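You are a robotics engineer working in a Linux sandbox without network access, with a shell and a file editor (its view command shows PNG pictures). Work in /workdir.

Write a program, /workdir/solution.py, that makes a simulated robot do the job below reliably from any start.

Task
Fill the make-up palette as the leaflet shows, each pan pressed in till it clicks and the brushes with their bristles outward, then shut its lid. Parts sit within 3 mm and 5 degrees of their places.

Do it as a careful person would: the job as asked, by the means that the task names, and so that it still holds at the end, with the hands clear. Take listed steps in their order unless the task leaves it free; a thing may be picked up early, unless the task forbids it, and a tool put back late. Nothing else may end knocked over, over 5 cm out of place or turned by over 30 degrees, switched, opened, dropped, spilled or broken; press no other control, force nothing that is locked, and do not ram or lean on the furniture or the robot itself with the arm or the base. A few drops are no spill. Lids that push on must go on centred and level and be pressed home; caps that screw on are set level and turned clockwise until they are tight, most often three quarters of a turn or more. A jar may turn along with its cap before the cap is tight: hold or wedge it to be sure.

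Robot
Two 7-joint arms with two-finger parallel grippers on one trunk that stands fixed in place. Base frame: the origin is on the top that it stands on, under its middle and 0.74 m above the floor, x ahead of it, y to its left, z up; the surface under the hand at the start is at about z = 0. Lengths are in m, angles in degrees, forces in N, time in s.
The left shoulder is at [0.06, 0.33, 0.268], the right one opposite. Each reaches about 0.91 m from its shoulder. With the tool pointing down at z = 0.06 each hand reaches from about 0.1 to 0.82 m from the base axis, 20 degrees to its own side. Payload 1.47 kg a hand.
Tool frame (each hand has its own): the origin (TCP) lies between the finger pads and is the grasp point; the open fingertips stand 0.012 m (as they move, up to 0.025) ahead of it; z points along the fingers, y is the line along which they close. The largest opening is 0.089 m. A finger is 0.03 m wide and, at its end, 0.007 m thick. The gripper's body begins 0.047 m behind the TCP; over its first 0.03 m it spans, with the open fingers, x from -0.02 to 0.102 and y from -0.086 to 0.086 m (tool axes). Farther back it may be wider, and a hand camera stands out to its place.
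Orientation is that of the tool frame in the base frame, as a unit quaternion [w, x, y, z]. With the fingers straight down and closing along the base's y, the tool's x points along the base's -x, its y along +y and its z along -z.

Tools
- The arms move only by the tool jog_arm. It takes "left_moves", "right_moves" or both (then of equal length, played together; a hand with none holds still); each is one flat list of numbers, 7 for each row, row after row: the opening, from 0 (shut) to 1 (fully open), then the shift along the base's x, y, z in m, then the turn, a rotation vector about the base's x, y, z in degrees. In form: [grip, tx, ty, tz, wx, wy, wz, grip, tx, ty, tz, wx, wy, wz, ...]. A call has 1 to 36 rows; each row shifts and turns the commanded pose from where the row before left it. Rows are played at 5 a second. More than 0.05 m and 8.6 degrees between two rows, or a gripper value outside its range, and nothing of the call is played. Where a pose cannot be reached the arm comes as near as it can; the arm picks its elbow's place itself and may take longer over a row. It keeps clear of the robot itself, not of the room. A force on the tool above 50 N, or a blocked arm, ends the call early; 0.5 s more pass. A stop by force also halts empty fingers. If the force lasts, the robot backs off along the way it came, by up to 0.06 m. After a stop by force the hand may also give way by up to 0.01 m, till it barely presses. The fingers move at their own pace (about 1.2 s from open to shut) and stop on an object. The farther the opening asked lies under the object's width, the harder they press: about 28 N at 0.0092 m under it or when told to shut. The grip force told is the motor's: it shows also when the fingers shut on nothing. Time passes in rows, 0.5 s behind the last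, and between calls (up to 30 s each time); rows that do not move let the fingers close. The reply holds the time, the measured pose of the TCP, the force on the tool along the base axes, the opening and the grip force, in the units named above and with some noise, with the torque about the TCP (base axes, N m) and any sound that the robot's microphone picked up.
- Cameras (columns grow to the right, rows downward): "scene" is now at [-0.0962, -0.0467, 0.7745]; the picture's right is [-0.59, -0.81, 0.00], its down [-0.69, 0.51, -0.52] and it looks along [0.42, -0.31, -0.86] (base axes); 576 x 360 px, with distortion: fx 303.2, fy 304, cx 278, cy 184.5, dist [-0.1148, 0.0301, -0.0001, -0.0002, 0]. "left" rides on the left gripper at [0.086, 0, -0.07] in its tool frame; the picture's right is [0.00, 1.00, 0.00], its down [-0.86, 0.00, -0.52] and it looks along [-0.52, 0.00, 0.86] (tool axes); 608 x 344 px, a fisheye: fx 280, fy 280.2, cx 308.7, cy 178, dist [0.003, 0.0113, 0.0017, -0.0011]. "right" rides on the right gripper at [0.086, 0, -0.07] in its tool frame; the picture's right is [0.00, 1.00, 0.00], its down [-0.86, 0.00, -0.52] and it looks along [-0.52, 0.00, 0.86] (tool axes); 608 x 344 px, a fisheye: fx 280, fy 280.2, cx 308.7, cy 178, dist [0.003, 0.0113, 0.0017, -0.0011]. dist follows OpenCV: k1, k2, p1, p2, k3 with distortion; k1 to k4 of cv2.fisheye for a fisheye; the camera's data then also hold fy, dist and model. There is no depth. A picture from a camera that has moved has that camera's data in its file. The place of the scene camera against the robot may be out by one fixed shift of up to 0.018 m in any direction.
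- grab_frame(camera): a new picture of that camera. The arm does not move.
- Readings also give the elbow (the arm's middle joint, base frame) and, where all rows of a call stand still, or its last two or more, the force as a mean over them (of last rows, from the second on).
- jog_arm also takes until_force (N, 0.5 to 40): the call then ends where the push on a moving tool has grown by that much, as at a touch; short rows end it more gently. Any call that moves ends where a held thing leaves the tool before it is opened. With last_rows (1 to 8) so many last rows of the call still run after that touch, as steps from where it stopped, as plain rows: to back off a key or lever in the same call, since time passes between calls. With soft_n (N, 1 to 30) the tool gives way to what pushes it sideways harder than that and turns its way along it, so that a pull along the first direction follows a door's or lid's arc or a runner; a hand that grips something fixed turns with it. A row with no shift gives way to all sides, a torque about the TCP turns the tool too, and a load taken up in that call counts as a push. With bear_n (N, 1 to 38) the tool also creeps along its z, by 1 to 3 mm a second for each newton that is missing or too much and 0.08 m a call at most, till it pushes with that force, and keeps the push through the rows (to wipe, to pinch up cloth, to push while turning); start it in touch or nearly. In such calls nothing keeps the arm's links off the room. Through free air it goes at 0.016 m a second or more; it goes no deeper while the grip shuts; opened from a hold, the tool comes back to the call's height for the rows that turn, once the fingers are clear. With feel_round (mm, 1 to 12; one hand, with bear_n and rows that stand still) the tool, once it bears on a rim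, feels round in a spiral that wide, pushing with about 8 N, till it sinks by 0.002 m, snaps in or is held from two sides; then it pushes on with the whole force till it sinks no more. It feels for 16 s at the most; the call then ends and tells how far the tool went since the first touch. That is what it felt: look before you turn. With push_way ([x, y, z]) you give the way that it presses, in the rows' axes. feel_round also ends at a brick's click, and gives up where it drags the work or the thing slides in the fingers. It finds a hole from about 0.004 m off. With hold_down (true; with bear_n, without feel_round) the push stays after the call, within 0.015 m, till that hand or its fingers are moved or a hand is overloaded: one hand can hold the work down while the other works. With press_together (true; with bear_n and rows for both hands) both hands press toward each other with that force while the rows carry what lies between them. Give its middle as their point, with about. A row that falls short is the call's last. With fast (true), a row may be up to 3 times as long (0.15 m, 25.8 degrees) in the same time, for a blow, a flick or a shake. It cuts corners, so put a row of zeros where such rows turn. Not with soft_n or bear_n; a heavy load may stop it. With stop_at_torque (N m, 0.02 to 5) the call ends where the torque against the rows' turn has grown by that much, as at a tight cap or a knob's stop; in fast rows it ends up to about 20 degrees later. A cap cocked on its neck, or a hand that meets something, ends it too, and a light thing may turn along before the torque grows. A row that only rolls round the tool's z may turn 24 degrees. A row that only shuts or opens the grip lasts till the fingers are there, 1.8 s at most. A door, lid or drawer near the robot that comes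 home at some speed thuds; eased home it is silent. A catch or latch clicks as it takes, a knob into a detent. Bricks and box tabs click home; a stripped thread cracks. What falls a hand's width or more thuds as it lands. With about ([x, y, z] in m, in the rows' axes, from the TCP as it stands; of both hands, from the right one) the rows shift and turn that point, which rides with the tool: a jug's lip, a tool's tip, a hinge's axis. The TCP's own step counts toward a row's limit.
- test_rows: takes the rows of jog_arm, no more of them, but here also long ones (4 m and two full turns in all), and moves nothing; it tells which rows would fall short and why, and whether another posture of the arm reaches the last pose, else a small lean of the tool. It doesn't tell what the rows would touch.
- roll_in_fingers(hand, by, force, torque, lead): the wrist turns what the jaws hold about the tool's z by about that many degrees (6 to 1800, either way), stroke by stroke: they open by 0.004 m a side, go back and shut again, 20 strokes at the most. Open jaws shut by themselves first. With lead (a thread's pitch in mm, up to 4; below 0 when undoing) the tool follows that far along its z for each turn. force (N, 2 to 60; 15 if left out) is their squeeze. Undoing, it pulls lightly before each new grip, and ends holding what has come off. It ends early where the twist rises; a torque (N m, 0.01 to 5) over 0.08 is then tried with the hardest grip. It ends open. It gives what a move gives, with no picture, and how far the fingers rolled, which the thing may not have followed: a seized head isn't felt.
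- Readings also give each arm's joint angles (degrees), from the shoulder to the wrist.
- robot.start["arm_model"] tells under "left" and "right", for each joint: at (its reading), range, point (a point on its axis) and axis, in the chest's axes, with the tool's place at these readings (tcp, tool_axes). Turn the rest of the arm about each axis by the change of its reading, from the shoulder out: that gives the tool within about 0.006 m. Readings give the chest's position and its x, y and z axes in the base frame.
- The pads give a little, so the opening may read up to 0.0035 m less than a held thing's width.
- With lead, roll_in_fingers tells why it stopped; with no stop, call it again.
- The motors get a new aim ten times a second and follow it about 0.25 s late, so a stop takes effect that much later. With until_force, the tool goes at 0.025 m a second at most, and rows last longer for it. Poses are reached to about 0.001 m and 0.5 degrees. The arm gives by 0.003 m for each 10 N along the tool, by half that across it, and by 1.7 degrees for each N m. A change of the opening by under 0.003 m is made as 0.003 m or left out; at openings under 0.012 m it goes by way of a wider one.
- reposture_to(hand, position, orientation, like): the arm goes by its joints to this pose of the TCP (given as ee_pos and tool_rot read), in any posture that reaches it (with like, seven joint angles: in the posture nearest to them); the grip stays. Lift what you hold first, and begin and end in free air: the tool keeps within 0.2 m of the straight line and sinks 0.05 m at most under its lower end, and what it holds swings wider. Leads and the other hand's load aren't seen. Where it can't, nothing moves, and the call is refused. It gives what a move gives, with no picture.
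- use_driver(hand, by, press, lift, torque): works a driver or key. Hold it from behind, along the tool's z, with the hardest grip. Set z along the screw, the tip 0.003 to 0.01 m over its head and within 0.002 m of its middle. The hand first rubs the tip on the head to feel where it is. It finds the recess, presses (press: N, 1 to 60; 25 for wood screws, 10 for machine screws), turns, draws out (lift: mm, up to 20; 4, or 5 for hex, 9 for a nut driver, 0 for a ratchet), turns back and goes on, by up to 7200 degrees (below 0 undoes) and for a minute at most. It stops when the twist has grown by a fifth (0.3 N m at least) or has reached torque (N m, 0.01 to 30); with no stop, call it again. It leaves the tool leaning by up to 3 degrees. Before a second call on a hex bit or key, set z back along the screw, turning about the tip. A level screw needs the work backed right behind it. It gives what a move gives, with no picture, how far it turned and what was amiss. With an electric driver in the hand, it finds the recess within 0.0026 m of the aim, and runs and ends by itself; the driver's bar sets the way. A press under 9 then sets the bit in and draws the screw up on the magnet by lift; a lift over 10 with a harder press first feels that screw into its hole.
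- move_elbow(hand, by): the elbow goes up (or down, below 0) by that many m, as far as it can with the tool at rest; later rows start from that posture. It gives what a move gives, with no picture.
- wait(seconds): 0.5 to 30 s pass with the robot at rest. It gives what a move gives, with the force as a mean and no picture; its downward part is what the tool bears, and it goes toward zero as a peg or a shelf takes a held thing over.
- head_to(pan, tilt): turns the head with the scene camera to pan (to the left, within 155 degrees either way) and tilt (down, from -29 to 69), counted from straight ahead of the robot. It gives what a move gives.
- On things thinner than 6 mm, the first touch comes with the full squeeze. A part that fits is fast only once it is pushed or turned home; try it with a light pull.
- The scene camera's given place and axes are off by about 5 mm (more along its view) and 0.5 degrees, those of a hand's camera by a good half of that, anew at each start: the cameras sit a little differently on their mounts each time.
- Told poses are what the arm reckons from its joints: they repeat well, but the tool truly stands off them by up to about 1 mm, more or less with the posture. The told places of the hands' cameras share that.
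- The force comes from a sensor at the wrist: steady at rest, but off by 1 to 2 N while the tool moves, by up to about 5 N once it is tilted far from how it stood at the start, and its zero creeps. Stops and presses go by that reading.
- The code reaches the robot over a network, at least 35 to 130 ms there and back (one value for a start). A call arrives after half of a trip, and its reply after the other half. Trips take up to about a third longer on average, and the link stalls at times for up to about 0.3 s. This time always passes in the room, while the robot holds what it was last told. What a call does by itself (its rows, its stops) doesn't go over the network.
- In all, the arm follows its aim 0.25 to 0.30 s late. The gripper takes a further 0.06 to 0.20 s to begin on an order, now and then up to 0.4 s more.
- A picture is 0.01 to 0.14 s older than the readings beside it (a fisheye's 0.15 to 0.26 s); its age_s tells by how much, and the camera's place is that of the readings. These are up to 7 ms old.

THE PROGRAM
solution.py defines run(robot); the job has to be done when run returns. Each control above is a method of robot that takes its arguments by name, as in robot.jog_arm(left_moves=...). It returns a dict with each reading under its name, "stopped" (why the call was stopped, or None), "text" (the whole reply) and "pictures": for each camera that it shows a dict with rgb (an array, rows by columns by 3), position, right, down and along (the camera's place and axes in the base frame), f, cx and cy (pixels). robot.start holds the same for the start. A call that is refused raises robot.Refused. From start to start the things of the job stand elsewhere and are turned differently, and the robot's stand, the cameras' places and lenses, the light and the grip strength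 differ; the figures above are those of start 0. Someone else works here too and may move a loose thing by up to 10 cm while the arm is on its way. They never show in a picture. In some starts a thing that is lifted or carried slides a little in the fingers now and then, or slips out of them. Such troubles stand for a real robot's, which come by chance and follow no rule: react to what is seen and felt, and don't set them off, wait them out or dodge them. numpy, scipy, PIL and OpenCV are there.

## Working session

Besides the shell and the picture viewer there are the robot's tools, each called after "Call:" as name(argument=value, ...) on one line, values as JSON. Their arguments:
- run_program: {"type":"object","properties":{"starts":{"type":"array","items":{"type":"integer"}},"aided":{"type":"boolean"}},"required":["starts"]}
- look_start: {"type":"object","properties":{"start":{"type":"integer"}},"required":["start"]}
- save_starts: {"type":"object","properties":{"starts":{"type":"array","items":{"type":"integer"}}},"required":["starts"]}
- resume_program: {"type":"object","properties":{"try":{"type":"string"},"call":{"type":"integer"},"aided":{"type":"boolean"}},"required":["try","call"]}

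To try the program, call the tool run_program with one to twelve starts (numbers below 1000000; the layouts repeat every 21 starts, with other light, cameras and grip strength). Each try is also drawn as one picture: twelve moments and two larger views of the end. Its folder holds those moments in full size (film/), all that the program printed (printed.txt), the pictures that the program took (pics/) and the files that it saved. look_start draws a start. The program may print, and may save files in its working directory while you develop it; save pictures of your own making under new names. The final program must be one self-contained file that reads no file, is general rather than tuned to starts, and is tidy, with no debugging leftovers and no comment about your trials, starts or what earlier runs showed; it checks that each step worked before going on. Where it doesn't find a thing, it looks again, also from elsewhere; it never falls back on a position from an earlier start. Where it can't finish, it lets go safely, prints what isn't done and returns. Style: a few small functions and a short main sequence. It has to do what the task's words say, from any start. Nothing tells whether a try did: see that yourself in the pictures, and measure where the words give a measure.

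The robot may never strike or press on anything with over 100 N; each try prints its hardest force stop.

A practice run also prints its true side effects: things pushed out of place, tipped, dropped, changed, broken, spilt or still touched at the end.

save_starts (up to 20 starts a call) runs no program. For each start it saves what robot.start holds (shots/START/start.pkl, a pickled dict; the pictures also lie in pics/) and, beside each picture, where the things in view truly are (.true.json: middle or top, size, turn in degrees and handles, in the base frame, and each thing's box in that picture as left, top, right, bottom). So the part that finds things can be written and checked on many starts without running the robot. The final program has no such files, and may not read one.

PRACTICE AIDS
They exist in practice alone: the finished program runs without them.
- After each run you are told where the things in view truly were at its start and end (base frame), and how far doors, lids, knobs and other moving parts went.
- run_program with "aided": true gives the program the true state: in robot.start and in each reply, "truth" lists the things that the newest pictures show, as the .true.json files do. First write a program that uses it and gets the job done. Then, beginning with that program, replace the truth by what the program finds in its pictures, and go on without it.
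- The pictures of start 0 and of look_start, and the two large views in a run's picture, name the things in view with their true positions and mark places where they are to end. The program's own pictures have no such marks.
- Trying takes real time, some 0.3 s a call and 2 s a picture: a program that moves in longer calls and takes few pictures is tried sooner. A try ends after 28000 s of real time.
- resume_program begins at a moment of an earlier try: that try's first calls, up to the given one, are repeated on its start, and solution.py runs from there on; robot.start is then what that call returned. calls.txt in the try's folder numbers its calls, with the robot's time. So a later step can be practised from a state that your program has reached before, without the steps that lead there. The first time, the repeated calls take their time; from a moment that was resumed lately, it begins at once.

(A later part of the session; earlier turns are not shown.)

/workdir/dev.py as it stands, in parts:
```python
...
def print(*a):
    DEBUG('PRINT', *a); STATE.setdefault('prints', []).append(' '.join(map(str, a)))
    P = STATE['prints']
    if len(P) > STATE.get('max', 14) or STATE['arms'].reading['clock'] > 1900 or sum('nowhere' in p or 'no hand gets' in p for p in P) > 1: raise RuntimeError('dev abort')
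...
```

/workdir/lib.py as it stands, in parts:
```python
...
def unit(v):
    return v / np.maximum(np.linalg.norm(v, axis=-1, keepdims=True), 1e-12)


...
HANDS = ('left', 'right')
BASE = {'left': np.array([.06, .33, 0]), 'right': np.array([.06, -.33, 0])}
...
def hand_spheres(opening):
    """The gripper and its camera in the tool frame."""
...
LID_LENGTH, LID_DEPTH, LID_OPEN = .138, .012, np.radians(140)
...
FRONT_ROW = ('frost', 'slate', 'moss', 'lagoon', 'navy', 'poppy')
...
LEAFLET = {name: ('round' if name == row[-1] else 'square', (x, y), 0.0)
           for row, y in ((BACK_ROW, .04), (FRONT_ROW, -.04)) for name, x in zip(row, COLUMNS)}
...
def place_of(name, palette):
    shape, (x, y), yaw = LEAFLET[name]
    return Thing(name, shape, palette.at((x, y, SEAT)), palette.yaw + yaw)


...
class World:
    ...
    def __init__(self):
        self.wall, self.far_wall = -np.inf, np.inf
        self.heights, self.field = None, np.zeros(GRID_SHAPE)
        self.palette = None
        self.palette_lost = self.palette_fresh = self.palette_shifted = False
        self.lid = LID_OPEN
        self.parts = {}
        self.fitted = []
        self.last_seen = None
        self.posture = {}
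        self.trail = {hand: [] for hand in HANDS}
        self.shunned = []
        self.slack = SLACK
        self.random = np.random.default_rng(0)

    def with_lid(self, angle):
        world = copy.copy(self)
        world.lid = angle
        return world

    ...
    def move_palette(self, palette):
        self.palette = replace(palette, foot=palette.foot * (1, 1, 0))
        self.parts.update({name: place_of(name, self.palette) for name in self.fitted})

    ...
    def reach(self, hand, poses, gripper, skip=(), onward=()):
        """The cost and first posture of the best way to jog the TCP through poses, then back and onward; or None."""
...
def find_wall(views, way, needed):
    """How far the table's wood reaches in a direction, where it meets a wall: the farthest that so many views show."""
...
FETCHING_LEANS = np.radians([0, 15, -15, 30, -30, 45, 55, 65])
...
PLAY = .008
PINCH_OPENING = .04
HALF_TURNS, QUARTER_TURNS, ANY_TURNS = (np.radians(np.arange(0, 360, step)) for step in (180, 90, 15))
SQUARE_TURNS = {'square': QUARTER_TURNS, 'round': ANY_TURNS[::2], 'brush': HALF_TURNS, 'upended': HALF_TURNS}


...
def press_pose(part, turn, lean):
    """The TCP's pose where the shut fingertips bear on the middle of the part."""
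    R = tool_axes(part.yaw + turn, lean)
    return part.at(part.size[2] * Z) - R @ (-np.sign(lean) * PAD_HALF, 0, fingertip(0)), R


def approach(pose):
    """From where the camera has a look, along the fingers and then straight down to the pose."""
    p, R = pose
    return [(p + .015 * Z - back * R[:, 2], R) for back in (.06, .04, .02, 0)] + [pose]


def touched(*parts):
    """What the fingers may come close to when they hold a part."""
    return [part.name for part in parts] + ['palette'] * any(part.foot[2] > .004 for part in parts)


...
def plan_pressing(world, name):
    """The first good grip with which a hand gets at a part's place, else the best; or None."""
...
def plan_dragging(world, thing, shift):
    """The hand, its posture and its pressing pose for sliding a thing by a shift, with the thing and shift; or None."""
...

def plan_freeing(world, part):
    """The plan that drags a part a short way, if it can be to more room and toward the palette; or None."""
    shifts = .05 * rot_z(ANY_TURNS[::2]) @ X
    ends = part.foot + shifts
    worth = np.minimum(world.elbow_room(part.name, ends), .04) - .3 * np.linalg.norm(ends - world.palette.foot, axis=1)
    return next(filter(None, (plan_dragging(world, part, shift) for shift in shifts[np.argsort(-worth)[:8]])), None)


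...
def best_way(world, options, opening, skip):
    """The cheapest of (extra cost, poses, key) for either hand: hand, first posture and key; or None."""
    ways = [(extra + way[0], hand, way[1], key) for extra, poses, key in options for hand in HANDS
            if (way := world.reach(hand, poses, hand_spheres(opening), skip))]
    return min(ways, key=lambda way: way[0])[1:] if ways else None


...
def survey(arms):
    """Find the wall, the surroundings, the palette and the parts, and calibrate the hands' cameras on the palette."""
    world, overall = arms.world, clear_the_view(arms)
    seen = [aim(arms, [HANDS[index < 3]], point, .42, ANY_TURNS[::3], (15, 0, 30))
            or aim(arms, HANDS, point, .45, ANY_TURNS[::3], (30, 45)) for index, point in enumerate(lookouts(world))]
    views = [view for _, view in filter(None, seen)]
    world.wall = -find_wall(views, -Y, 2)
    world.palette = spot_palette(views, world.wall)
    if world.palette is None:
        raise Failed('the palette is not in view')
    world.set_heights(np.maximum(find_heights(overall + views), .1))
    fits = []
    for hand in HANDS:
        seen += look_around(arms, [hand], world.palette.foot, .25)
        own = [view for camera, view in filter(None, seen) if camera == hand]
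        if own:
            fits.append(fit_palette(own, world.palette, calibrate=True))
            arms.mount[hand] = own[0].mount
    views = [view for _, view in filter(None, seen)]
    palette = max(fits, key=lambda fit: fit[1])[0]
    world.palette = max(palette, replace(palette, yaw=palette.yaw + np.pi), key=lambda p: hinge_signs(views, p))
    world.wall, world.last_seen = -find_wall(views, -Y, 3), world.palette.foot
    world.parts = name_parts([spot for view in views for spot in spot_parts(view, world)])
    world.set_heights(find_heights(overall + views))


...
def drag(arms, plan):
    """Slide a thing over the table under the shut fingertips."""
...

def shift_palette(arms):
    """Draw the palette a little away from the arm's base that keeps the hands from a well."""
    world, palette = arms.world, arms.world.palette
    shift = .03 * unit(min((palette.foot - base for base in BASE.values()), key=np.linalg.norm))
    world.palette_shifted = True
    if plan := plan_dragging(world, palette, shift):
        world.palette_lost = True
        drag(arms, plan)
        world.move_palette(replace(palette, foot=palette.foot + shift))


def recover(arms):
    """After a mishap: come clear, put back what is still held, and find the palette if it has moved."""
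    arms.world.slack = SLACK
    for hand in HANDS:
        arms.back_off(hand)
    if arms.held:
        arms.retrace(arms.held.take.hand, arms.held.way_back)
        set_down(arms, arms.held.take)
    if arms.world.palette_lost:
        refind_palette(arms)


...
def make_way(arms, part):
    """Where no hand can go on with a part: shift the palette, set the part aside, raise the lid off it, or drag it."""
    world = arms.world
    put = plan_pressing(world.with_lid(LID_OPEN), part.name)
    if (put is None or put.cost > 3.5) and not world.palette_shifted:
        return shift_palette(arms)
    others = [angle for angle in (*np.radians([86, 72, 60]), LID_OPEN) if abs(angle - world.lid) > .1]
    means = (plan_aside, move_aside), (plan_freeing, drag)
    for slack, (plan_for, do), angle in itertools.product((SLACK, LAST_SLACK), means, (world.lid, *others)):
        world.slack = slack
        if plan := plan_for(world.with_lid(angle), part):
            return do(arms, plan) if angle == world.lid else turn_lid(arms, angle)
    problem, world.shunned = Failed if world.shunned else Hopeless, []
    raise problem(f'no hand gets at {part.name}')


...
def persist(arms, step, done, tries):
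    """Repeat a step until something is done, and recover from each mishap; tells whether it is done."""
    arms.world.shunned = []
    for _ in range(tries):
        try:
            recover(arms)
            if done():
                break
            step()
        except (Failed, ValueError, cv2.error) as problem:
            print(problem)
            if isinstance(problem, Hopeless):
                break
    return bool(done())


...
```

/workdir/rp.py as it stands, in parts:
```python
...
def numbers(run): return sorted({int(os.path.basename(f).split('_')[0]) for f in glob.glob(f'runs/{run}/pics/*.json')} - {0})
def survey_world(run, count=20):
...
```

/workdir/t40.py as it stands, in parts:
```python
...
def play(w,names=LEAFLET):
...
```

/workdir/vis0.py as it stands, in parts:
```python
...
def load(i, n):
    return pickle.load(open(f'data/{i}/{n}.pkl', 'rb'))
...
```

```bash
cd /workdir; python3 - <<'E'
from rp import *
run='044_start59'
L=[l.split() for l in open(f'runs/{run}/calls.txt') if l[0].isdigit()]
N=numbers(run); G=[i for i,l in enumerate(L) if l[3]=='grab_frame']; print(len(N),len(G))
m=dict(zip(N,G)); inv={g:n for n,g in m.items()}
print(' '.join(f"{L[i][0]}:{L[i][1]}{L[i][3][:3]}"+(f'[{inv[i]}]' if i in inv else '') for i in range(m[352],m[402]+1)))
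E
ls runs/044_start59/pics | sed -n '1,12p'; ls runs/044_start59/film
```

```text
144 144
310:554.4gra[352] 311:558.3jog 312:559.5jog 313:562.1jog 314:563.0jog 315:564.2wai 316:564.2gra[358] 317:567.0jog 318:568.2jog 319:569.0jog 320:570.5jog 321:575.6jog 322:576.9jog 323:578.1wai 324:578.1gra[367] 325:583.3rep 326:585.5rep 327:588.2rep 328:589.4jog 329:593.0rep 330:597.3rep 331:602.9rep 332:606.6rep 333:610.0rep 334:611.1wai 335:611.2gra[381] 336:614.2rep 337:615.4wai 338:615.4gra[384] 339:635.4rep 340:637.3rep 341:639.3jog 342:642.2rep 343:645.2rep 344:646.5rep 345:647.7wai 346:647.7gra[393] 347:651.6jog 348:652.8jog 349:656.0jog 350:656.8jog 351:659.7jog 352:661.4jog 353:662.8jog 354:663.9wai 355:664.0gra[402]
000_left.json
000_left.png
000_right.json
000_right.png
000_scene.json
000_scene.png
003_scene.json
003_scene.png
006_scene.json
006_scene.png
017_scene.json
017_scene.png
00_0s.png
01_30s.png
02_85s.png
03_179s.png
04_291s.png
05_459s.png
06_639s.png
07_798s.png
08_1000s.png
09_1415s.png
10_1762s.png
11_2177s.png
```

```bash
cd /workdir; cat > t100.py <<'E'
from rp import *
run='044_start59'
L=[l.split() for l in open(f'runs/{run}/calls.txt') if l[0].isdigit()]
N=numbers(run); G=[i for i,l in enumerate(L) if l[3]=='grab_frame']
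m=dict(zip(N,G)); inv={g:n for n,g in m.items()}
print(' '.join(f"{L[i][1]}{L[i][3][:3]}"+(f'[{inv[i]}]' if i in inv else '') for i in range(m[284],m[324]+1)))
W=pickle.load(open('w59.pkl','rb')); P=W.palette; print(P, list(W.parts))
shift=.03*unit(min((P.foot-b for b in BASE.values()),key=np.linalg.norm))
t=time.time(); plan=plan_dragging(W,P,shift); print(plan, time.time()-t)
for name in FRONT_ROW:
    g=plan_pressing(W,name); print(name, g and (g.hand,np.degrees(g.lean),g.cost))
E
python3 t100.py
```

```text
424.5gra[284] 435.2rep 436.4wai 436.6gra[288] 439.7rep 440.9wai 440.9gra[291] 442.9jog 445.1rep 447.5rep 449.7jog 451.3jog 453.9jog 455.3jog 456.1jog 459.3rep 460.6rep 462.4rep 463.9rep 465.0wai 465.1gra[306] 468.2rep 469.4wai 469.4gra[309] 481.1jog 484.8rep 485.8rep 486.9wai 487.0gra[315] 490.9jog 492.3jog 498.6jog 499.4jog 502.4jog 503.4jog 504.8jog 505.9wai 506.0gra[324]
Thing(name='palette', shape='palette', foot=array([ 0.22372074, -0.40219047,  0.        ]), yaw=np.float64(4.6855301399946745), stray=False, flipped=False) ['poppy', 'frost', 'cocoa', 'champagne', 'gilt', 'white brush', 'plum', 'lagoon', 'petal', 'pink brush', 'navy', 'moss', 'copper', 'slate']
('right', array([ 1.11037685, -0.64754427, -1.16606455,  0.32919327,  2.28691053,
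       -0.8258351 , -0.87648447]), (array([ 0.23104073, -0.40541812,  0.03755864]), array([[-6.123234e-17, -1.000000e+00,  0.000000e+00],
       [-1.000000e+00,  6.123234e-17,  0.000000e+00],
       [ 0.000000e+00,  0.000000e+00, -1.000000e+00]])), Thing(name='palette', shape='palette', foot=array([ 0.22372074, -0.40219047,  0.        ]), yaw=np.float64(4.6855301399946745), stray=False, flipped=False), array([ 0.02744996, -0.01210369,  0.        ])) 0.5088057518005371
frost ('left', np.float64(-14.999999999999998), np.float64(1.8734607120411564))
slate None
moss ('right', np.float64(45.0), np.float64(3.1150649041340044))
lagoon ('right', np.float64(45.0), np.float64(2.2487305129374944))
navy ('right', np.float64(29.999999999999996), np.float64(1.908969495102948))
poppy ('right', np.float64(14.999999999999998), np.float64(1.671596832607314))
```

```bash
cd /workdir; cat > t101.py <<'E'
from rp import *
W=pickle.load(open('w59.pkl','rb')); P=W.palette
shift=.033*unit(place_of('slate',P).foot*(1,1,0)-BASE['right'])
skip=touched(P)+W.fitted
for ahead in (.008,.016):
  spot=replace(P,foot=P.foot+ahead*unit(shift))
  for lean in FETCHING_LEANS:
    out=[]
    for h in HANDS:
        ws=[w for yaw in ANY_TURNS[::2] for p,R in [press_pose(spot,yaw-spot.yaw,lean)] if (w:=W.reach(h,[*approach((p,R))[2:],(p+shift,R)],hand_spheres(0),skip))]
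        w=min(ws,key=lambda w:w[0],default=None)
        out.append(w and (h[0],len(ws),round(float(w[0]),1),np.degrees(w[1]).round().astype(int).tolist()))
    print(ahead,round(np.degrees(lean)),out)
E
python3 t101.py
```

```text
0.008 0 [None, ('r', 10, 4.5, [64, -37, -67, 19, 131, -47, 161])]
0.008 15 [('l', 1, 3.0, [-54, 68, -47, 126, 46, 58, -3]), ('r', 12, 1.8, [-23, -34, -8, 7, 4, 54, -152])]
0.008 -15 [None, ('r', 7, 1.6, [-29, -34, -1, 7, 9, 54, 24])]
0.008 30 [('l', 2, 0.9, [-53, 57, -29, 108, 0, 36, 54]), ('r', 9, 1.0, [20, -27, -61, 20, -11, 62, -144])]
0.008 -30 [('l', 1, 2.8, [-37, 66, -57, 101, 67, 36, 162]), ('r', 3, 1.1, [-39, -22, -8, 13, 20, 59, 29])]
0.008 45 [('l', 2, 1.0, [-40, 59, -42, 96, -12, 21, 73]), ('r', 6, 1.0, [14, -9, 3, 18, -32, 66, 160])]
0.008 55 [('l', 1, 1.3, [-46, 56, -36, 77, -1, -23, 37]), ('r', 4, 1.3, [-70, 8, 11, 32, 25, 76, -166])]
0.008 65 [('l', 1, 1.3, [-68, 57, 2, 81, 31, -44, -15]), ('r', 4, 1.2, [-112, 29, 48, 38, 10, 77, -154])]
0.016 0 [None, ('r', 11, 4.0, [-119, -55, 72, 17, -118, -62, -40])]
0.016 15 [('l', 1, 4.2, [128, -72, 126, 128, 54, 61, -4]), ('r', 11, 1.5, [-22, -32, -8, 8, 4, 53, -152])]
0.016 -15 [None, ('r', 6, 1.3, [-30, -31, 1, 8, 10, 53, 24])]
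0.016 30 [('l', 2, 0.9, [-52, 58, -30, 109, 1, 37, 54]), ('r', 9, 0.9, [-31, -18, 28, 18, -10, 59, 152])]
0.016 -30 [('l', 1, 2.6, [-60, 50, -19, 97, 12, 20, -169]), ('r', 3, 1.0, [-40, -20, -6, 14, 22, 58, 29])]
0.016 45 [('l', 2, 1.0, [-40, 59, -42, 97, -12, 22, 73]), ('r', 6, 1.0, [2, -8, 14, 19, -31, 66, 158])]
0.016 55 [('l', 1, 1.1, [-45, 57, -36, 78, 0, -22, 37]), ('r', 4, 1.3, [-66, 9, 8, 33, 26, 76, -166])]
0.016 65 [('l', 1, 1.1, [-66, 58, 0, 82, 32, -44, -14]), ('r', 4, 1.1, [-110, 29, 47, 39, 11, 77, -154])]
```

```bash
cd /workdir; cp -r src src_bak8; python3 - <<'E'
s=open('src/g_plan.py').read()
old=s[s.index("    for lean in FETCHING_LEANS:\n        poses = [press_pose(spot"):s.index("def plan_freeing")]
new='''    options = [(1.5 * abs(lean), [*approach((p, R))[2:], (p + shift, R)], (p, R))
               for lean in FETCHING_LEANS for p, R in (press_pose(spot, yaw - spot.yaw, lean) for yaw in ANY_TURNS[::2])]
    way = best_way(world, options, 0, skip)
    return way and (*way, thing, shift)


def plan_shifting(world, name):
    """The plan that draws the palette, as far as it may go, from the arm's base that is nearest to a well; or None."""
    well = place_of(name, world.palette).foot * (1, 1, 0)
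    away = unit(min((well - base for base in BASE.values()), key=np.linalg.norm))
    shift = world.palette_home + LEEWAY * away - world.palette.foot
    return plan_dragging(world, world.palette, shift) if shift @ away > LEEWAY / 4 else None


'''
s=s.replace(old,new).replace("PINCH_OPENING = .04\n","PINCH_OPENING = .04\n# How far the palette may be drawn from where it was found.\nLEEWAY = .032\n")
open('src/g_plan.py','w').write(s)
s=open('src/h_job.py').read()
old=s[s.index("def shift_palette"):s.index("def recover")]
new='''def shift_palette(arms, plan):
    world, shift = arms.world, plan[-1]
    world.palette_lost = True
    drag(arms, plan)
    world.move_palette(replace(world.palette, foot=world.palette.foot + shift))


'''
s=s.replace(old,new)
s=s.replace("""    put = plan_pressing(world.with_lid(LID_OPEN), part.name)
    if (put is None or put.cost > 3.5) and not world.palette_shifted:
        return shift_palette(arms)
""","""    put = plan_pressing(world.with_lid(LID_OPEN), part.name)
    cramped = put is None or (put.cost > 3.5 or world.steps > 7) and world.steps % 3 == 0
    if cramped and (plan := plan_shifting(world, part.name)):
        return shift_palette(arms, plan)
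""")
s=s.replace("""    world.wall, world.last_seen = -find_wall(views, -Y, 3), world.palette.foot
""","""    world.palette_home = world.last_seen = world.palette.foot
    world.wall = -find_wall(views, -Y, 3)
""")
s=s.replace("    for _ in range(tries):\n        try:\n            recover(arms)","    for arms.world.steps in range(tries):\n        try:\n            recover(arms)")
open('src/h_job.py','w').write(s)
s=open('src/c_world.py').read()
s=s.replace("        self.palette = None\n        self.palette_lost = self.palette_fresh = self.palette_shifted = False\n","        self.palette = self.palette_home = None\n        self.palette_lost = self.palette_fresh = False\n")
s=s.replace("        self.shunned = []\n","        self.shunned = []\n        self.steps = 0\n")
open('src/c_world.py','w').write(s)
E
./build.sh; cp final_v3.py solution.py; awk 'length>120' lib.py; cat t40.py; cat t90.py; for r in 033_start17 039_start38; do grep " palette \[" runs/$r/log.txt | sed -n '1p;$p' | cut -c1-80; done
```

```text
               for lean in FETCHING_LEANS for p, R in (press_pose(spot, yaw - spot.yaw, lean) for yaw in ANY_TURNS[::2])]
# offline feasibility of the whole sequence, with the real decision logic
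from feas import *
import lib, types
def desc(p): return '%s%d/%d n%d c%.1f'%(p.take.hand[0].upper(),np.degrees(p.take.lean),np.degrees(p.put.turn),len(p.carry),p.take.cost)
out=[]
def insert(a,p):
    w=a.world; w.posture[p.take.hand]=p.put.posture; w.fitted.append(p.take.part.name); w.move_palette(w.palette)
    if p.cost>3.5 or out[-1][-1]==']': out[-1]+=desc(p)
def move_aside(a,p): a.world.parts[p.put.part.name]=p.put.part; out[-1]+='[aside %s]'%desc(p)
def turn_lid(a,e): a.world.lid=e; out[-1]+='[lid %d]'%np.degrees(e).round()
def turn_over(a,t): a.world.parts[t.part.name]=replace(t.part,flipped=False); out[-1]+='[turn %s %.1f]'%(t.hand,t.cost)
def drag(a,plan):
    h,_,(P,R),t,sh=plan; out[-1]+='[drag %s %s %d %s]'%(t.name[:3],h,np.degrees(np.arccos(-R[2,2])),sh[:2].round(2))
    if t.name!='palette': a.world.parts[t.name]=replace(t,foot=t.foot+sh)
for f in (insert,move_aside,turn_lid,turn_over,drag): setattr(lib,f.__name__,f)
lib.DEBUG=lambda *a:None
def play(w,names=LEAFLET):
    arms=types.SimpleNamespace(world=w); out.clear(); t0=time.time(); worst=0
    for name in names:
        t=time.time(); out.append(name[:4])
        try:
            for k in range(8):
                w.slack=SLACK
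                if name not in w.fitted: lib.fit_step(arms,name)
        except Failed as e: out[-1]+=' !%s'%e
        if name not in w.fitted: out[-1]+=' FAIL'; w.fitted.append(name); w.move_palette(w.palette)
        worst=max(worst,time.time()-t)
    return 'T%d/%d '%(time.time()-t0,worst)+'; '.join(o for o in out if len(o)>4)
if __name__=='__main__':
  for i in map(int,sys.argv[1:]):
    w=world_of(i); w.far_wall=.72; print(i,play(w),flush=True)
from rp import *
import t40, types
w,m=survey_world('037_start20')
for dw in (0,.004,.008):
  for dp in ((0,0),(0,.002),(-.002,.002)):
    W=copy.deepcopy(w); W.wall+=dw; W.parts['moss'].foot+=(*dp,0); W.fitted=list(LEAFLET)[:8]; W.move_palette(W.palette)
    print(dw,dp,t40.play(W,['moss']),flush=True)
  76.4 palette [ 0.2206 -0.3956  0.    ] 87.64 err [-0.4 -0.6  0. ] 179.6 all 0.
 859.0 palette [ 2.589e-01 -3.913e-01 -1.000e-04] 264.92 err [-0.1  0.7 -0.1] -0
  79.0 palette [ 0.2214 -0.3958  0.    ] 87.79 err [ 0.4 -0.8  0. ] 179.8 all 0.
1028.1 palette [ 0.2419 -0.3889 -0.0005] 266.84 err [-1.1  1.1 -0.5] -0.2 all 0.
```

```bash
cd /workdir; python3 - <<'E'
s=open('src/g_plan.py').read()
s=s.replace("""    options = [(1.5 * abs(lean), [*approach((p, R))[2:], (p + shift, R)], (p, R))
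               for lean in FETCHING_LEANS for p, R in (press_pose(spot, yaw - spot.yaw, lean) for yaw in ANY_TURNS[::2])]
    way = best_way(world, options, 0, skip)
""","""    presses = [(lean, *press_pose(spot, yaw - spot.yaw, lean)) for lean in FETCHING_LEANS for yaw in ANY_TURNS[::2]]
    options = [(1.5 * abs(lean), [*approach((p, R))[2:], (p + shift, R)], (p, R)) for lean, p, R in presses]
    way = best_way(world, options, 0, skip)
""").replace("LEEWAY = .032","LEEWAY = .03")
open('src/g_plan.py','w').write(s)
s=open('src/h_job.py').read()
s=s.replace("""    cramped = put is None or (put.cost > 3.5 or world.steps > 7) and world.steps % 3 == 0
    if cramped and (plan := plan_shifting(world, part.name)):
""","""    world.detours += 1
    cramped = put is None or put.cost > 3.5 or world.detours > 5
    if cramped and world.detours % 4 and (plan := plan_shifting(world, part.name)):
""")
s=s.replace("    arms.world.shunned = []\n    for arms.world.steps in range(tries):","    arms.world.shunned, arms.world.detours = [], 0\n    for _ in range(tries):")
open('src/h_job.py','w').write(s)
s=open('src/c_world.py').read()
s=s.replace("        self.steps = 0\n","        self.detours = 0\n")
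open('src/c_world.py','w').write(s)
s=open('t40.py').read()
s=s.replace("t0=time.time(); worst=0","t0=time.time(); worst=0; w.palette_home=w.palette.foot if getattr(w,'palette_home',None) is None else w.palette_home").replace("out.append(name[:4])","out.append(name[:4]); w.detours=0")
open('t40.py','w').write(s)
E
./build.sh; cp final_v3.py solution.py; awk 'length>120' lib.py; python3 unused.py; cat > t102.py <<'E'
from rp import *
import t40
W=pickle.load(open('w59.pkl','rb')); W.palette_home=np.array([.222,-.398,0])
print(t40.play(W,list(LEAFLET)[7:]),flush=True)
E
(python3 t102.py; python3 t40.py 17 5 4 0) > o1.txt 2>&1 & (python3 t90.py | cut -c1-260; python3 t40.py 1 2 8) > o2.txt 2>&1; wait; cat o1.txt o2.txt
```

```text
Still running in the background as job /tmp/bash_jobs.1000/5478b7529e16 (pid 14500).
```

```bash
cd /workdir; cat o1.txt o2.txt; ps aux | grep python | head -5
```

```text
T25/9 slat[drag pal left 29 [0.03 0.  ]]L45/180 n13 c3.7; lagoR45/0 n53 c3.8
17 T57/19 fros[lid 86][aside R29/270 n27 c1.5][lid 140]L-14/270 n9 c1.5; slat[drag pal left 29 [ 0.03 -0.  ]]L29/180 n24 c3.1; pinkR45/180 n12 c5.0
5 T37/22 cham[aside R55/225 n8 c4.4]R0/0 n15 c1.0; plum[aside R-29/135 n27 c2.6]R0/0 n9 c0.6; pinkR-14/0 n43 c4.1
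4 T48/17 plumR45/0 n19 c3.8; peta[lid 86][aside R0/180 n22 c0.7][lid 140]R0/0 n7 c0.5; lagoR29/0 n22 c4.9; pink[lid 86][aside R0/0 n17 c1.0][lid 140]L0/0 n16 c0.8
0 T45/18 copp[aside R-29/315 n10 c2.9]R0/180 n12 c0.6; plum[aside L-29/300 n8 c1.8]R0/180 n13 c0.8; frosR45/180 n17 c4.3
agent    14675  0.0  0.0   4320  2676 ?        S    02:51   0:00 grep python
```

```bash
cd /workdir; kill 14514; sleep 2; cat o2.txt; cat > t103.py <<'E'
from rp import *
import t40
w,m=survey_world('037_start20')
W=copy.deepcopy(w); W.fitted=list(LEAFLET)[:8]; W.move_palette(W.palette)
print(t40.play(W,['moss']),flush=True)
E
timeout 500 python3 t103.py; cat o2.txt
```

```text
0 (0, 0) T65/65 moss[drag mos right 65 [0.05 0.  ]][aside R65/239 n23 c4.7]R0/0 n8 c1.8
0 (0, 0.002) T192/192 moss[drag mos right 65 [0.05 0.  ]][drag mos right 65 [0.05 0.  ]]L45/180 n14 c3.0
0 (-0.002, 0.002) T188/188 moss[drag mos right 65 [0.05 0.  ]][drag mos right 65 [0.05 0.  ]]L45/180 n14 c3.1
0.004 (0, 0) T48/48 moss[drag mos right 65 [0.05 0.  ]][aside R65/239 n23 c4.8]R0/0 n8 c1.8
0.004 (0, 0.002) T179/179 moss[drag mos right 65 [0.05 0.  ]][drag mos right 65 [0.05 0.  ]]L45/180 n14 c3.0
0.004 (-0.002, 0.002) T195/195 moss[drag mos right 65 [0.05 0.  ]][drag mos right 65 [0.05 0.  ]]L45/180 n14 c3.1
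0.008 (0, 0) T39/39 moss[drag mos right 65 [0.05 0.  ]][aside R65/239 n23 c4.9]L0/180 n8 c0.7
T63/63 moss[drag mos right 65 [0.05 0.  ]][aside R65/239 n23 c4.7]R0/0 n8 c1.8
0 (0, 0) T65/65 moss[drag mos right 65 [0.05 0.  ]][aside R65/239 n23 c4.7]R0/0 n8 c1.8
0 (0, 0.002) T192/192 moss[drag mos right 65 [0.05 0.  ]][drag mos right 65 [0.05 0.  ]]L45/180 n14 c3.0
0 (-0.002, 0.002) T188/188 moss[drag mos right 65 [0.05 0.  ]][drag mos right 65 [0.05 0.  ]]L45/180 n14 c3.1
0.004 (0, 0) T48/48 moss[drag mos right 65 [0.05 0.  ]][aside R65/239 n23 c4.8]R0/0 n8 c1.8
0.004 (0, 0.002) T179/179 moss[drag mos right 65 [0.05 0.  ]][drag mos right 65 [0.05 0.  ]]L45/180 n14 c3.0
0.004 (-0.002, 0.002) T195/195 moss[drag mos right 65 [0.05 0.  ]][drag mos right 65 [0.05 0.  ]]L45/180 n14 c3.1
0.008 (0, 0) T39/39 moss[drag mos right 65 [0.05 0.  ]][aside R65/239 n23 c4.9]L0/180 n8 c0.7
```

```bash
cd /workdir; sleep 120; tail -n +8 o2.txt; pkill -f t40.py; cp lib.py solution.py; cp lib.py final_v4.py; cp -r src src_bak9; diff final_v3.py final_v4.py
```

```text
1 T143/98 plumR45/180 n22 c4.1; fros[drag fro left 55 [0.   0.05]]L45/90 n15 c3.7; moss[aside R45/330 n32 c3.3]R0/0 n7 c0.4; lago[aside L55/270 n8 c3.7]L0/180 n12 c0.5; popp[aside L-29/150 n17 c1.8]L0/180 n17 c0.4; whit[aside R14/0 n46 c2.0]R0/180 n13 c1.0
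2 T44/20 chamR-14/180 n28 c3.9; coppR45/180 n12 c4.4; coco[aside R55/330 n8 c3.1]R0/180 n13 c1.0
279,280c279,280
<         self.palette = None
<         self.palette_lost = self.palette_fresh = self.palette_shifted = False
---
>         self.palette = self.palette_home = None
>         self.palette_lost = self.palette_fresh = False
287a288
>         self.detours = 0
1096a1098,1099
> # How far the palette may be drawn from where it was found.
> LEEWAY = .03
1316,1320c1319,1330
<     for lean in FETCHING_LEANS:
<         poses = [press_pose(spot, yaw - spot.yaw, lean) for yaw in ANY_TURNS[::2]]
<         if way := best_way(world, [(0, [*approach((p, R))[2:], (p + shift, R)], (p, R)) for p, R in poses], 0, skip):
<             return *way, thing, shift
<     return None
---
>     presses = [(lean, *press_pose(spot, yaw - spot.yaw, lean)) for lean in FETCHING_LEANS for yaw in ANY_TURNS[::2]]
>     options = [(1.5 * abs(lean), [*approach((p, R))[2:], (p + shift, R)], (p, R)) for lean, p, R in presses]
>     way = best_way(world, options, 0, skip)
>     return way and (*way, thing, shift)
> 
> 
> def plan_shifting(world, name):
>     """The plan that draws the palette, as far as it may go, from the arm's base that is nearest to a well; or None."""
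>     well = place_of(name, world.palette).foot * (1, 1, 0)
>     away = unit(min((well - base for base in BASE.values()), key=np.linalg.norm))
>     shift = world.palette_home + LEEWAY * away - world.palette.foot
>     return plan_dragging(world, world.palette, shift) if shift @ away > LEEWAY / 4 else None
1448c1458,1459
<     world.wall, world.last_seen = -find_wall(views, -Y, 3), world.palette.foot
---
>     world.palette_home = world.last_seen = world.palette.foot
>     world.wall = -find_wall(views, -Y, 3)
1679,1687c1690,1694
< def shift_palette(arms):
<     """Draw the palette a little away from the arm's base that keeps the hands from a well."""
<     world, palette = arms.world, arms.world.palette
<     shift = .03 * unit(min((palette.foot - base for base in BASE.values()), key=np.linalg.norm))
<     world.palette_shifted = True
<     if plan := plan_dragging(world, palette, shift):
<         world.palette_lost = True
<         drag(arms, plan)
<         world.move_palette(replace(palette, foot=palette.foot + shift))
---
> def shift_palette(arms, plan):
>     world, shift = arms.world, plan[-1]
>     world.palette_lost = True
>     drag(arms, plan)
>     world.move_palette(replace(world.palette, foot=world.palette.foot + shift))
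1762,1763c1769,1772
<     if (put is None or put.cost > 3.5) and not world.palette_shifted:
<         return shift_palette(arms)
---
>     world.detours += 1
>     cramped = put is None or put.cost > 3.5 or world.detours > 5
>     if cramped and world.detours % 4 and (plan := plan_shifting(world, part.name)):
>         return shift_palette(arms, plan)
1790c1799
<     arms.world.shunned = []
---
>     arms.world.shunned, arms.world.detours = [], 0
```

Call:
run_program(starts=[80,101,104,106,65,66])

```text
start 80: the program ran to its end; ended at 1116 s after 626 calls; force stops 0; side effects: none; picture: runs/045_start80/film.png
truly, at the start (base frame, m): make-up palette middle [0.221, -0.395, 0.007], turned -92.0 degrees; pink eye brush middle [0.314, -0.092, 0.005], turned 73.0 degrees; white eye brush middle [0.226, -0.613, 0.005], turned -39.0 degrees; champagne eye shadow pan middle [0.045, -0.517, 0.006], turned -46.0 degrees; gilt eye shadow pan middle [0.212, -0.104, 0.006], turned -6.0 degrees; copper eye shadow pan middle [0.329, -0.655, 0.006], turned -62.0 degrees; cocoa eye shadow pan middle [0.302, -0.217, 0.006], turned -71.0 degrees; plum eye shadow pan middle [0.383, -0.258, 0.006], turned -90.0 degrees; frost eye shadow pan middle [0.357, -0.505, 0.006], turned 4.0 degrees; slate eye shadow pan middle [0.405, -0.12, 0.006], turned -15.0 degrees; moss eye shadow pan middle [0.113, -0.664, 0.006], turned -15.0 degrees; lagoon eye shadow pan middle [0.194, -0.695, 0.006], turned 107.0 degrees; navy eye shadow pan middle [0.408, -0.186, 0.006], turned 79.0 degrees; petal blush pan middle [0.401, -0.652, 0.006], turned 174.0 degrees; poppy blush pan middle [0.133, -0.192, 0.006], turned 165.0 degrees; header card middle [0.401, 0.075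, 0.104], turned -90.0 degrees
truly, at the end (base frame, m): make-up palette middle [0.243, -0.386, 0.007], turned -86.0 degrees; pink eye brush middle [0.239, -0.328, 0.013], turned 94.0 degrees; white eye brush middle [0.247, -0.45, 0.015], turned -86.0 degrees; champagne eye shadow pan middle [0.277, -0.286, 0.014], turned 94.0 degrees; gilt eye shadow pan middle [0.279, -0.321, 0.014], turned -86.0 degrees; copper eye shadow pan middle [0.281, -0.357, 0.014], turned 4.0 degrees; cocoa eye shadow pan middle [0.284, -0.392, 0.014], turned -86.0 degrees; plum eye shadow pan middle [0.286, -0.428, 0.014], turned -86.0 degrees; frost eye shadow pan middle [0.197, -0.291, 0.014], turned -86.0 degrees; slate eye shadow pan middle [0.199, -0.327, 0.014], turned 94.0 degrees; moss eye shadow pan middle [0.202, -0.362, 0.014], turned 94.0 degrees; lagoon eye shadow pan middle [0.204, -0.398, 0.014], turned 4.0 degrees; navy eye shadow pan middle [0.206, -0.433, 0.014], turned -176.0 degrees; petal blush pan middle [0.289, -0.474, 0.014], turned 173.0 degrees; poppy blush pan middle [0.21, -0.48, 0.014], turned 79.0 degrees; lipstick rack middle [0.299, 0.608, 0.008], turned -90.0 degrees
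truly, parts that move: make-up palette lid turns from 0 (shut) to 140 (open) degrees: 140 at the start, -0 to 140 on the way, -0 at the end
champagne does not meet its well
gilt does not meet its well
cocoa does not meet its well
pink brush lies otherwise than was planned for
The palette is filled and shut.

start 101: the program ran to its end; ended at 994 s after 530 calls; force stops 0; side effects: none; picture: runs/045_start101/film.png
truly, at the start (base frame, m): make-up palette middle [0.221, -0.395, 0.007], turned -92.0 degrees; pink eye brush middle [0.314, -0.092, 0.005], turned 73.0 degrees; white eye brush middle [0.226, -0.613, 0.005], turned -39.0 degrees; champagne eye shadow pan middle [0.046, -0.517, 0.006], turned -46.0 degrees; gilt eye shadow pan middle [0.212, -0.104, 0.006], turned -6.0 degrees; copper eye shadow pan middle [0.329, -0.655, 0.006], turned -62.0 degrees; cocoa eye shadow pan middle [0.302, -0.217, 0.006], turned -71.0 degrees; plum eye shadow pan middle [0.383, -0.258, 0.006], turned -90.0 degrees; frost eye shadow pan middle [0.358, -0.505, 0.006], turned 4.0 degrees; slate eye shadow pan middle [0.405, -0.12, 0.006], turned -15.0 degrees; moss eye shadow pan middle [0.113, -0.664, 0.006], turned -15.0 degrees; lagoon eye shadow pan middle [0.194, -0.695, 0.006], turned 107.0 degrees; navy eye shadow pan middle [0.408, -0.186, 0.006], turned 79.0 degrees; petal blush pan middle [0.402, -0.652, 0.006], turned 174.0 degrees; poppy blush pan middle [0.133, -0.192, 0.006], turned 165.0 degrees; header card middle [0.401, 0.075, 0.104], turned -90.0 degrees
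truly, at the end (base frame, m): make-up palette middle [0.256, -0.397, 0.007], turned -84.0 degrees; pink eye brush middle [0.251, -0.339, 0.013], turned 96.0 degrees; white eye brush middle [0.261, -0.453, 0.013], turned -84.0 degrees; champagne eye shadow pan middle [0.286, -0.295, 0.014], turned 96.0 degrees; gilt eye shadow pan middle [0.29, -0.331, 0.014], turned 6.0 degrees; copper eye shadow pan middle [0.293, -0.366, 0.014], turned 6.0 degrees; cocoa eye shadow pan middle [0.297, -0.401, 0.014], turned -84.0 degrees; plum eye shadow pan middle [0.3, -0.437, 0.014], turned -85.0 degrees; frost eye shadow pan middle [0.207, -0.303, 0.014], turned 6.0 degrees; slate eye shadow pan middle [0.21, -0.338, 0.014], turned 6.0 degrees; moss eye shadow pan middle [0.214, -0.374, 0.014], turned 96.0 degrees; lagoon eye shadow pan middle [0.217, -0.409, 0.014], turned 6.0 degrees; navy eye shadow pan middle [0.221, -0.444, 0.014], turned -174.0 degrees; petal blush pan middle [0.305, -0.483, 0.014], turned 178.0 degrees; poppy blush pan middle [0.225, -0.491, 0.014], turned 111.0 degrees; lipstick rack middle [0.299, 0.608, 0.008], turned -90.0 degrees
truly, parts that move: make-up palette lid turns from 0 (shut) to 140 (open) degrees: 140 at the start, -0 to 140 on the way, -0 at the end
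copper does not meet its well
The palette is filled and shut.

start 104: the program ran to its end; ended at 1101 s after 581 calls; force stops 0; side effects: none; picture: runs/045_start104/film.png
truly, at the start (base frame, m): make-up palette middle [0.277, -0.132, 0.007], turned -81.0 degrees; pink eye brush middle [0.404, 0.106, 0.005], turned 143.0 degrees; white eye brush middle [0.204, -0.289, 0.005], turned 174.0 degrees; champagne eye shadow pan middle [0.11, -0.158, 0.006], turned 105.0 degrees; gilt eye shadow pan middle [0.02, 0.123, 0.006], turned 81.0 degrees; copper eye shadow pan middle [0.364, -0.453, 0.006], turned 8.0 degrees; cocoa eye shadow pan middle [0.196, 0.238, 0.006], turned -45.0 degrees; plum eye shadow pan middle [0.123, -0.045, 0.006], turned 116.0 degrees; frost eye shadow pan middle [0.171, -0.393, 0.006], turned -50.0 degrees; slate eye shadow pan middle [0.12, 0.175, 0.006], turned -176.0 degrees; moss eye shadow pan middle [0.103, -0.407, 0.006], turned -34.0 degrees; lagoon eye shadow pan middle [0.093, -0.235, 0.006], turned 123.0 degrees; navy eye shadow pan middle [0.084, 0.044, 0.006], turned 115.0 degrees; petal blush pan middle [0.304, -0.374, 0.006], turned -83.0 degrees; poppy blush pan middle [0.214, 0.103, 0.006], turned -89.0 degrees; leaflet middle [0.559, -0.234, 0.133], turned -75.0 degrees
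truly, at the end (base frame, m): make-up palette middle [0.279, -0.128, 0.007], turned -81.0 degrees; pink eye brush middle [0.27, -0.074, 0.013], turned 99.0 degrees; white eye brush middle [0.287, -0.184, 0.013], turned -81.0 degrees; champagne eye shadow pan middle [0.304, -0.026, 0.014], turned 99.0 degrees; gilt eye shadow pan middle [0.309, -0.061, 0.014], turned 9.0 degrees; copper eye shadow pan middle [0.315, -0.096, 0.014], turned 98.0 degrees; cocoa eye shadow pan middle [0.32, -0.131, 0.014], turned -81.0 degrees; plum eye shadow pan middle [0.325, -0.166, 0.014], turned 8.0 degrees; frost eye shadow pan middle [0.225, -0.037, 0.014], turned -171.0 degrees; slate eye shadow pan middle [0.23, -0.073, 0.014], turned -81.0 degrees; moss eye shadow pan middle [0.236, -0.108, 0.014], turned 8.0 degrees; lagoon eye shadow pan middle [0.241, -0.143, 0.014], turned -171.0 degrees; navy eye shadow pan middle [0.246, -0.178, 0.014], turned -172.0 degrees; petal blush pan middle [0.332, -0.212, 0.014], turned 0.0 degrees; poppy blush pan middle [0.253, -0.224, 0.014], turned -110.0 degrees; lipstick stand plinth middle [0.381, 0.647, 0.01], turned -90.0 degrees
truly, parts that move: make-up palette lid turns from 0 (shut) to 140 (open) degrees: 140 at the start, -0 to 140 on the way, -0 at the end
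gilt does not meet its well
the fingers did not get hold of frost
the right arm found no way
the right arm found no way
the way of the left arm is not clear
pink brush lies otherwise than was planned for
pink brush lies otherwise than was planned for
The palette is filled and shut.

start 106: the program ran to its end; ended at 1102 s after 547 calls; force stops 0; side effects: none; picture: runs/045_start106/film.png
truly, at the start (base frame, m): make-up palette middle [0.278, -0.069, 0.007], turned -108.0 degrees; pink eye brush middle [0.233, 0.129, 0.005], turned 169.0 degrees; white eye brush middle [0.273, -0.375, 0.005], turned 6.0 degrees; champagne eye shadow pan middle [0.173, -0.247, 0.006], turned -168.0 degrees; gilt eye shadow pan middle [0.221, 0.218, 0.006], turned -13.0 degrees; copper eye shadow pan middle [0.442, -0.268, 0.006], turned -40.0 degrees; cocoa eye shadow pan middle [0.049, 0.195, 0.006], turned -109.0 degrees; plum eye shadow pan middle [0.3, 0.231, 0.006], turned -43.0 degrees; frost eye shadow pan middle [0.042, -0.244, 0.006], turned 26.0 degrees; slate eye shadow pan middle [0.402, 0.13, 0.006], turned 61.0 degrees; moss eye shadow pan middle [0.388, -0.241, 0.006], turned -4.0 degrees; lagoon eye shadow pan middle [0.319, -0.449, 0.006], turned 176.0 degrees; navy eye shadow pan middle [0.114, 0.171, 0.006], turned 15.0 degrees; petal blush pan middle [0.278, -0.258, 0.006], turned 158.0 degrees; poppy blush pan middle [0.089, -0.035, 0.006], turned -8.0 degrees; header card middle [0.401, 0.375, 0.104], turned -90.0 degrees
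truly, at the end (base frame, m): make-up palette middle [0.286, -0.079, 0.007], turned -108.0 degrees; pink eye brush middle [0.303, -0.025, 0.013], turned 73.0 degrees; white eye brush middle [0.268, -0.134, 0.013], turned -108.0 degrees; champagne eye shadow pan middle [0.354, 0.002, 0.014], turned 72.0 degrees; gilt eye shadow pan middle [0.343, -0.032, 0.014], turned 72.0 degrees; copper eye shadow pan middle [0.332, -0.065, 0.014], turned -108.0 degrees; cocoa eye shadow pan middle [0.321, -0.099, 0.014], turned 72.0 degrees; plum eye shadow pan middle [0.311, -0.133, 0.014], turned 162.0 degrees; frost eye shadow pan middle [0.277, 0.026, 0.014], turned 72.0 degrees; slate eye shadow pan middle [0.267, -0.007, 0.014], turned -18.0 degrees; moss eye shadow pan middle [0.256, -0.041, 0.014], turned 72.0 degrees; lagoon eye shadow pan middle [0.245, -0.075, 0.014], turned -18.0 degrees; navy eye shadow pan middle [0.234, -0.109, 0.014], turned -108.0 degrees; petal blush pan middle [0.296, -0.178, 0.014], turned 167.0 degrees; poppy blush pan middle [0.22, -0.154, 0.014], turned -146.0 degrees; lipstick stand plinth middle [0.381, 0.647, 0.01], turned -90.0 degrees
truly, parts that move: make-up palette lid turns from 0 (shut) to 140 (open) degrees: 140 at the start, -0 to 140 on the way, -0 at the end
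the right arm found no way
plum does not meet its well
the right arm found no way
the right arm found no way
The palette is filled and shut.

start 65: the program ran to its end; ended at 856 s after 453 calls; force stops 0; side effects: none; picture: runs/045_start65/film.png
truly, at the start (base frame, m): make-up palette middle [0.251, -0.084, 0.007], turned -88.0 degrees; pink eye brush middle [0.352, 0.127, 0.005], turned 170.0 degrees; white eye brush middle [0.283, -0.338, 0.005], turned 107.0 degrees; champagne eye shadow pan middle [0.451, -0.417, 0.006], turned -34.0 degrees; gilt eye shadow pan middle [0.014, 0.127, 0.006], turned 166.0 degrees; copper eye shadow pan middle [0.082, -0.202, 0.006], turned 39.0 degrees; cocoa eye shadow pan middle [0.126, 0.251, 0.006], turned -32.0 degrees; plum eye shadow pan middle [0.138, 0.096, 0.006], turned 62.0 degrees; frost eye shadow pan middle [0.402, -0.23, 0.006], turned -9.0 degrees; slate eye shadow pan middle [0.061, -0.111, 0.006], turned 0.0 degrees; moss eye shadow pan middle [0.293, -0.434, 0.006], turned 9.0 degrees; lagoon eye shadow pan middle [0.382, -0.398, 0.006], turned 95.0 degrees; navy eye shadow pan middle [0.508, 0.092, 0.006], turned 155.0 degrees; petal blush pan middle [0.186, -0.379, 0.006], turned 114.0 degrees; poppy blush pan middle [0.308, 0.222, 0.006], turned 25.0 degrees; make-up palette lid middle [0.381, -0.08, 0.052], turned to 140.0 degrees (shut 0.0, open 140.0)
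truly, at the end (base frame, m): make-up palette middle [0.257, -0.084, 0.007], turned -88.0 degrees; pink eye brush middle [0.254, -0.028, 0.013], turned 92.0 degrees; white eye brush middle [0.258, -0.14, 0.013], turned -88.0 degrees; champagne eye shadow pan middle [0.293, 0.015, 0.014], turned 92.0 degrees; gilt eye shadow pan middle [0.294, -0.02, 0.014], turned 92.0 degrees; copper eye shadow pan middle [0.296, -0.056, 0.014], turned 92.0 degrees; cocoa eye shadow pan middle [0.297, -0.091, 0.014], turned 92.0 degrees; plum eye shadow pan middle [0.298, -0.127, 0.014], turned 2.0 degrees; frost eye shadow pan middle [0.213, 0.012, 0.014], turned 92.0 degrees; slate eye shadow pan middle [0.214, -0.023, 0.014], turned 2.0 degrees; moss eye shadow pan middle [0.216, -0.059, 0.014], turned 2.0 degrees; lagoon eye shadow pan middle [0.217, -0.094, 0.014], turned 92.0 degrees; navy eye shadow pan middle [0.218, -0.13, 0.014], turned -178.0 degrees; petal blush pan middle [0.3, -0.173, 0.014], turned 41.0 degrees; poppy blush pan middle [0.22, -0.176, 0.014], turned 12.0 degrees; grey tier bar middle [0.255, 0.65, 0.009], turned -90.0 degrees
truly, parts that move: make-up palette lid turns from 0 (shut) to 140 (open) degrees: 140 at the start, -0 to 140 on the way, -0 at the end
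the fingers did not get hold of cocoa
The palette is filled and shut.

start 66: the program ran to its end; ended at 865 s after 492 calls; force stops 0; side effects: none; picture: runs/045_start66/film.png
truly, at the start (base frame, m): make-up palette middle [0.254, -0.156, 0.007], turned -93.0 degrees; pink eye brush middle [0.001, 0.172, 0.005], turned 28.0 degrees; white eye brush middle [0.148, -0.199, 0.005], turned 78.0 degrees; champagne eye shadow pan middle [0.36, -0.331, 0.006], turned 103.0 degrees; gilt eye shadow pan middle [0.213, 0.117, 0.006], turned -1.0 degrees; copper eye shadow pan middle [0.403, -0.423, 0.006], turned 62.0 degrees; cocoa eye shadow pan middle [0.373, 0.048, 0.006], turned 155.0 degrees; plum eye shadow pan middle [0.268, 0.116, 0.006], turned 147.0 degrees; frost eye shadow pan middle [0.271, -0.394, 0.006], turned 98.0 degrees; slate eye shadow pan middle [0.157, 0.054, 0.006], turned 137.0 degrees; moss eye shadow pan middle [0.157, -0.395, 0.006], turned 164.0 degrees; lagoon eye shadow pan middle [0.198, -0.338, 0.006], turned -175.0 degrees; navy eye shadow pan middle [0.271, 0.006, 0.006], turned 37.0 degrees; petal blush pan middle [0.316, -0.504, 0.006], turned 165.0 degrees; poppy blush pan middle [0.1, -0.023, 0.006], turned -175.0 degrees; leaflet middle [0.547, -0.208, 0.133], turned -88.0 degrees
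truly, at the end (base frame, m): make-up palette middle [0.256, -0.151, 0.007], turned -91.0 degrees; pink eye brush middle [0.256, -0.095, 0.013], turned 89.0 degrees; white eye brush middle [0.255, -0.209, 0.013], turned -91.0 degrees; champagne eye shadow pan middle [0.298, -0.054, 0.014], turned 89.0 degrees; gilt eye shadow pan middle [0.297, -0.089, 0.014], turned -1.0 degrees; copper eye shadow pan middle [0.297, -0.125, 0.014], turned -90.0 degrees; cocoa eye shadow pan middle [0.296, -0.16, 0.014], turned 179.0 degrees; plum eye shadow pan middle [0.296, -0.196, 0.014], turned 0.0 degrees; frost eye shadow pan middle [0.218, -0.053, 0.014], turned -91.0 degrees; slate eye shadow pan middle [0.217, -0.088, 0.014], turned 89.0 degrees; moss eye shadow pan middle [0.217, -0.124, 0.014], turned -91.0 degrees; lagoon eye shadow pan middle [0.216, -0.159, 0.014], turned -91.0 degrees; navy eye shadow pan middle [0.216, -0.195, 0.014], turned -1.0 degrees; petal blush pan middle [0.295, -0.243, 0.014], turned -150.0 degrees; poppy blush pan middle [0.215, -0.242, 0.014], turned -101.0 degrees; violet tester lipstick middle [0.221, 0.806, 0.043], turned -90.0 degrees
truly, parts that move: make-up palette lid turns from 0 (shut) to 140 (open) degrees: 140 at the start, -0 to 140 on the way, -0 at the end
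copper slipped out
plum slipped out
navy is not where it was
The palette is filled and shut.
```

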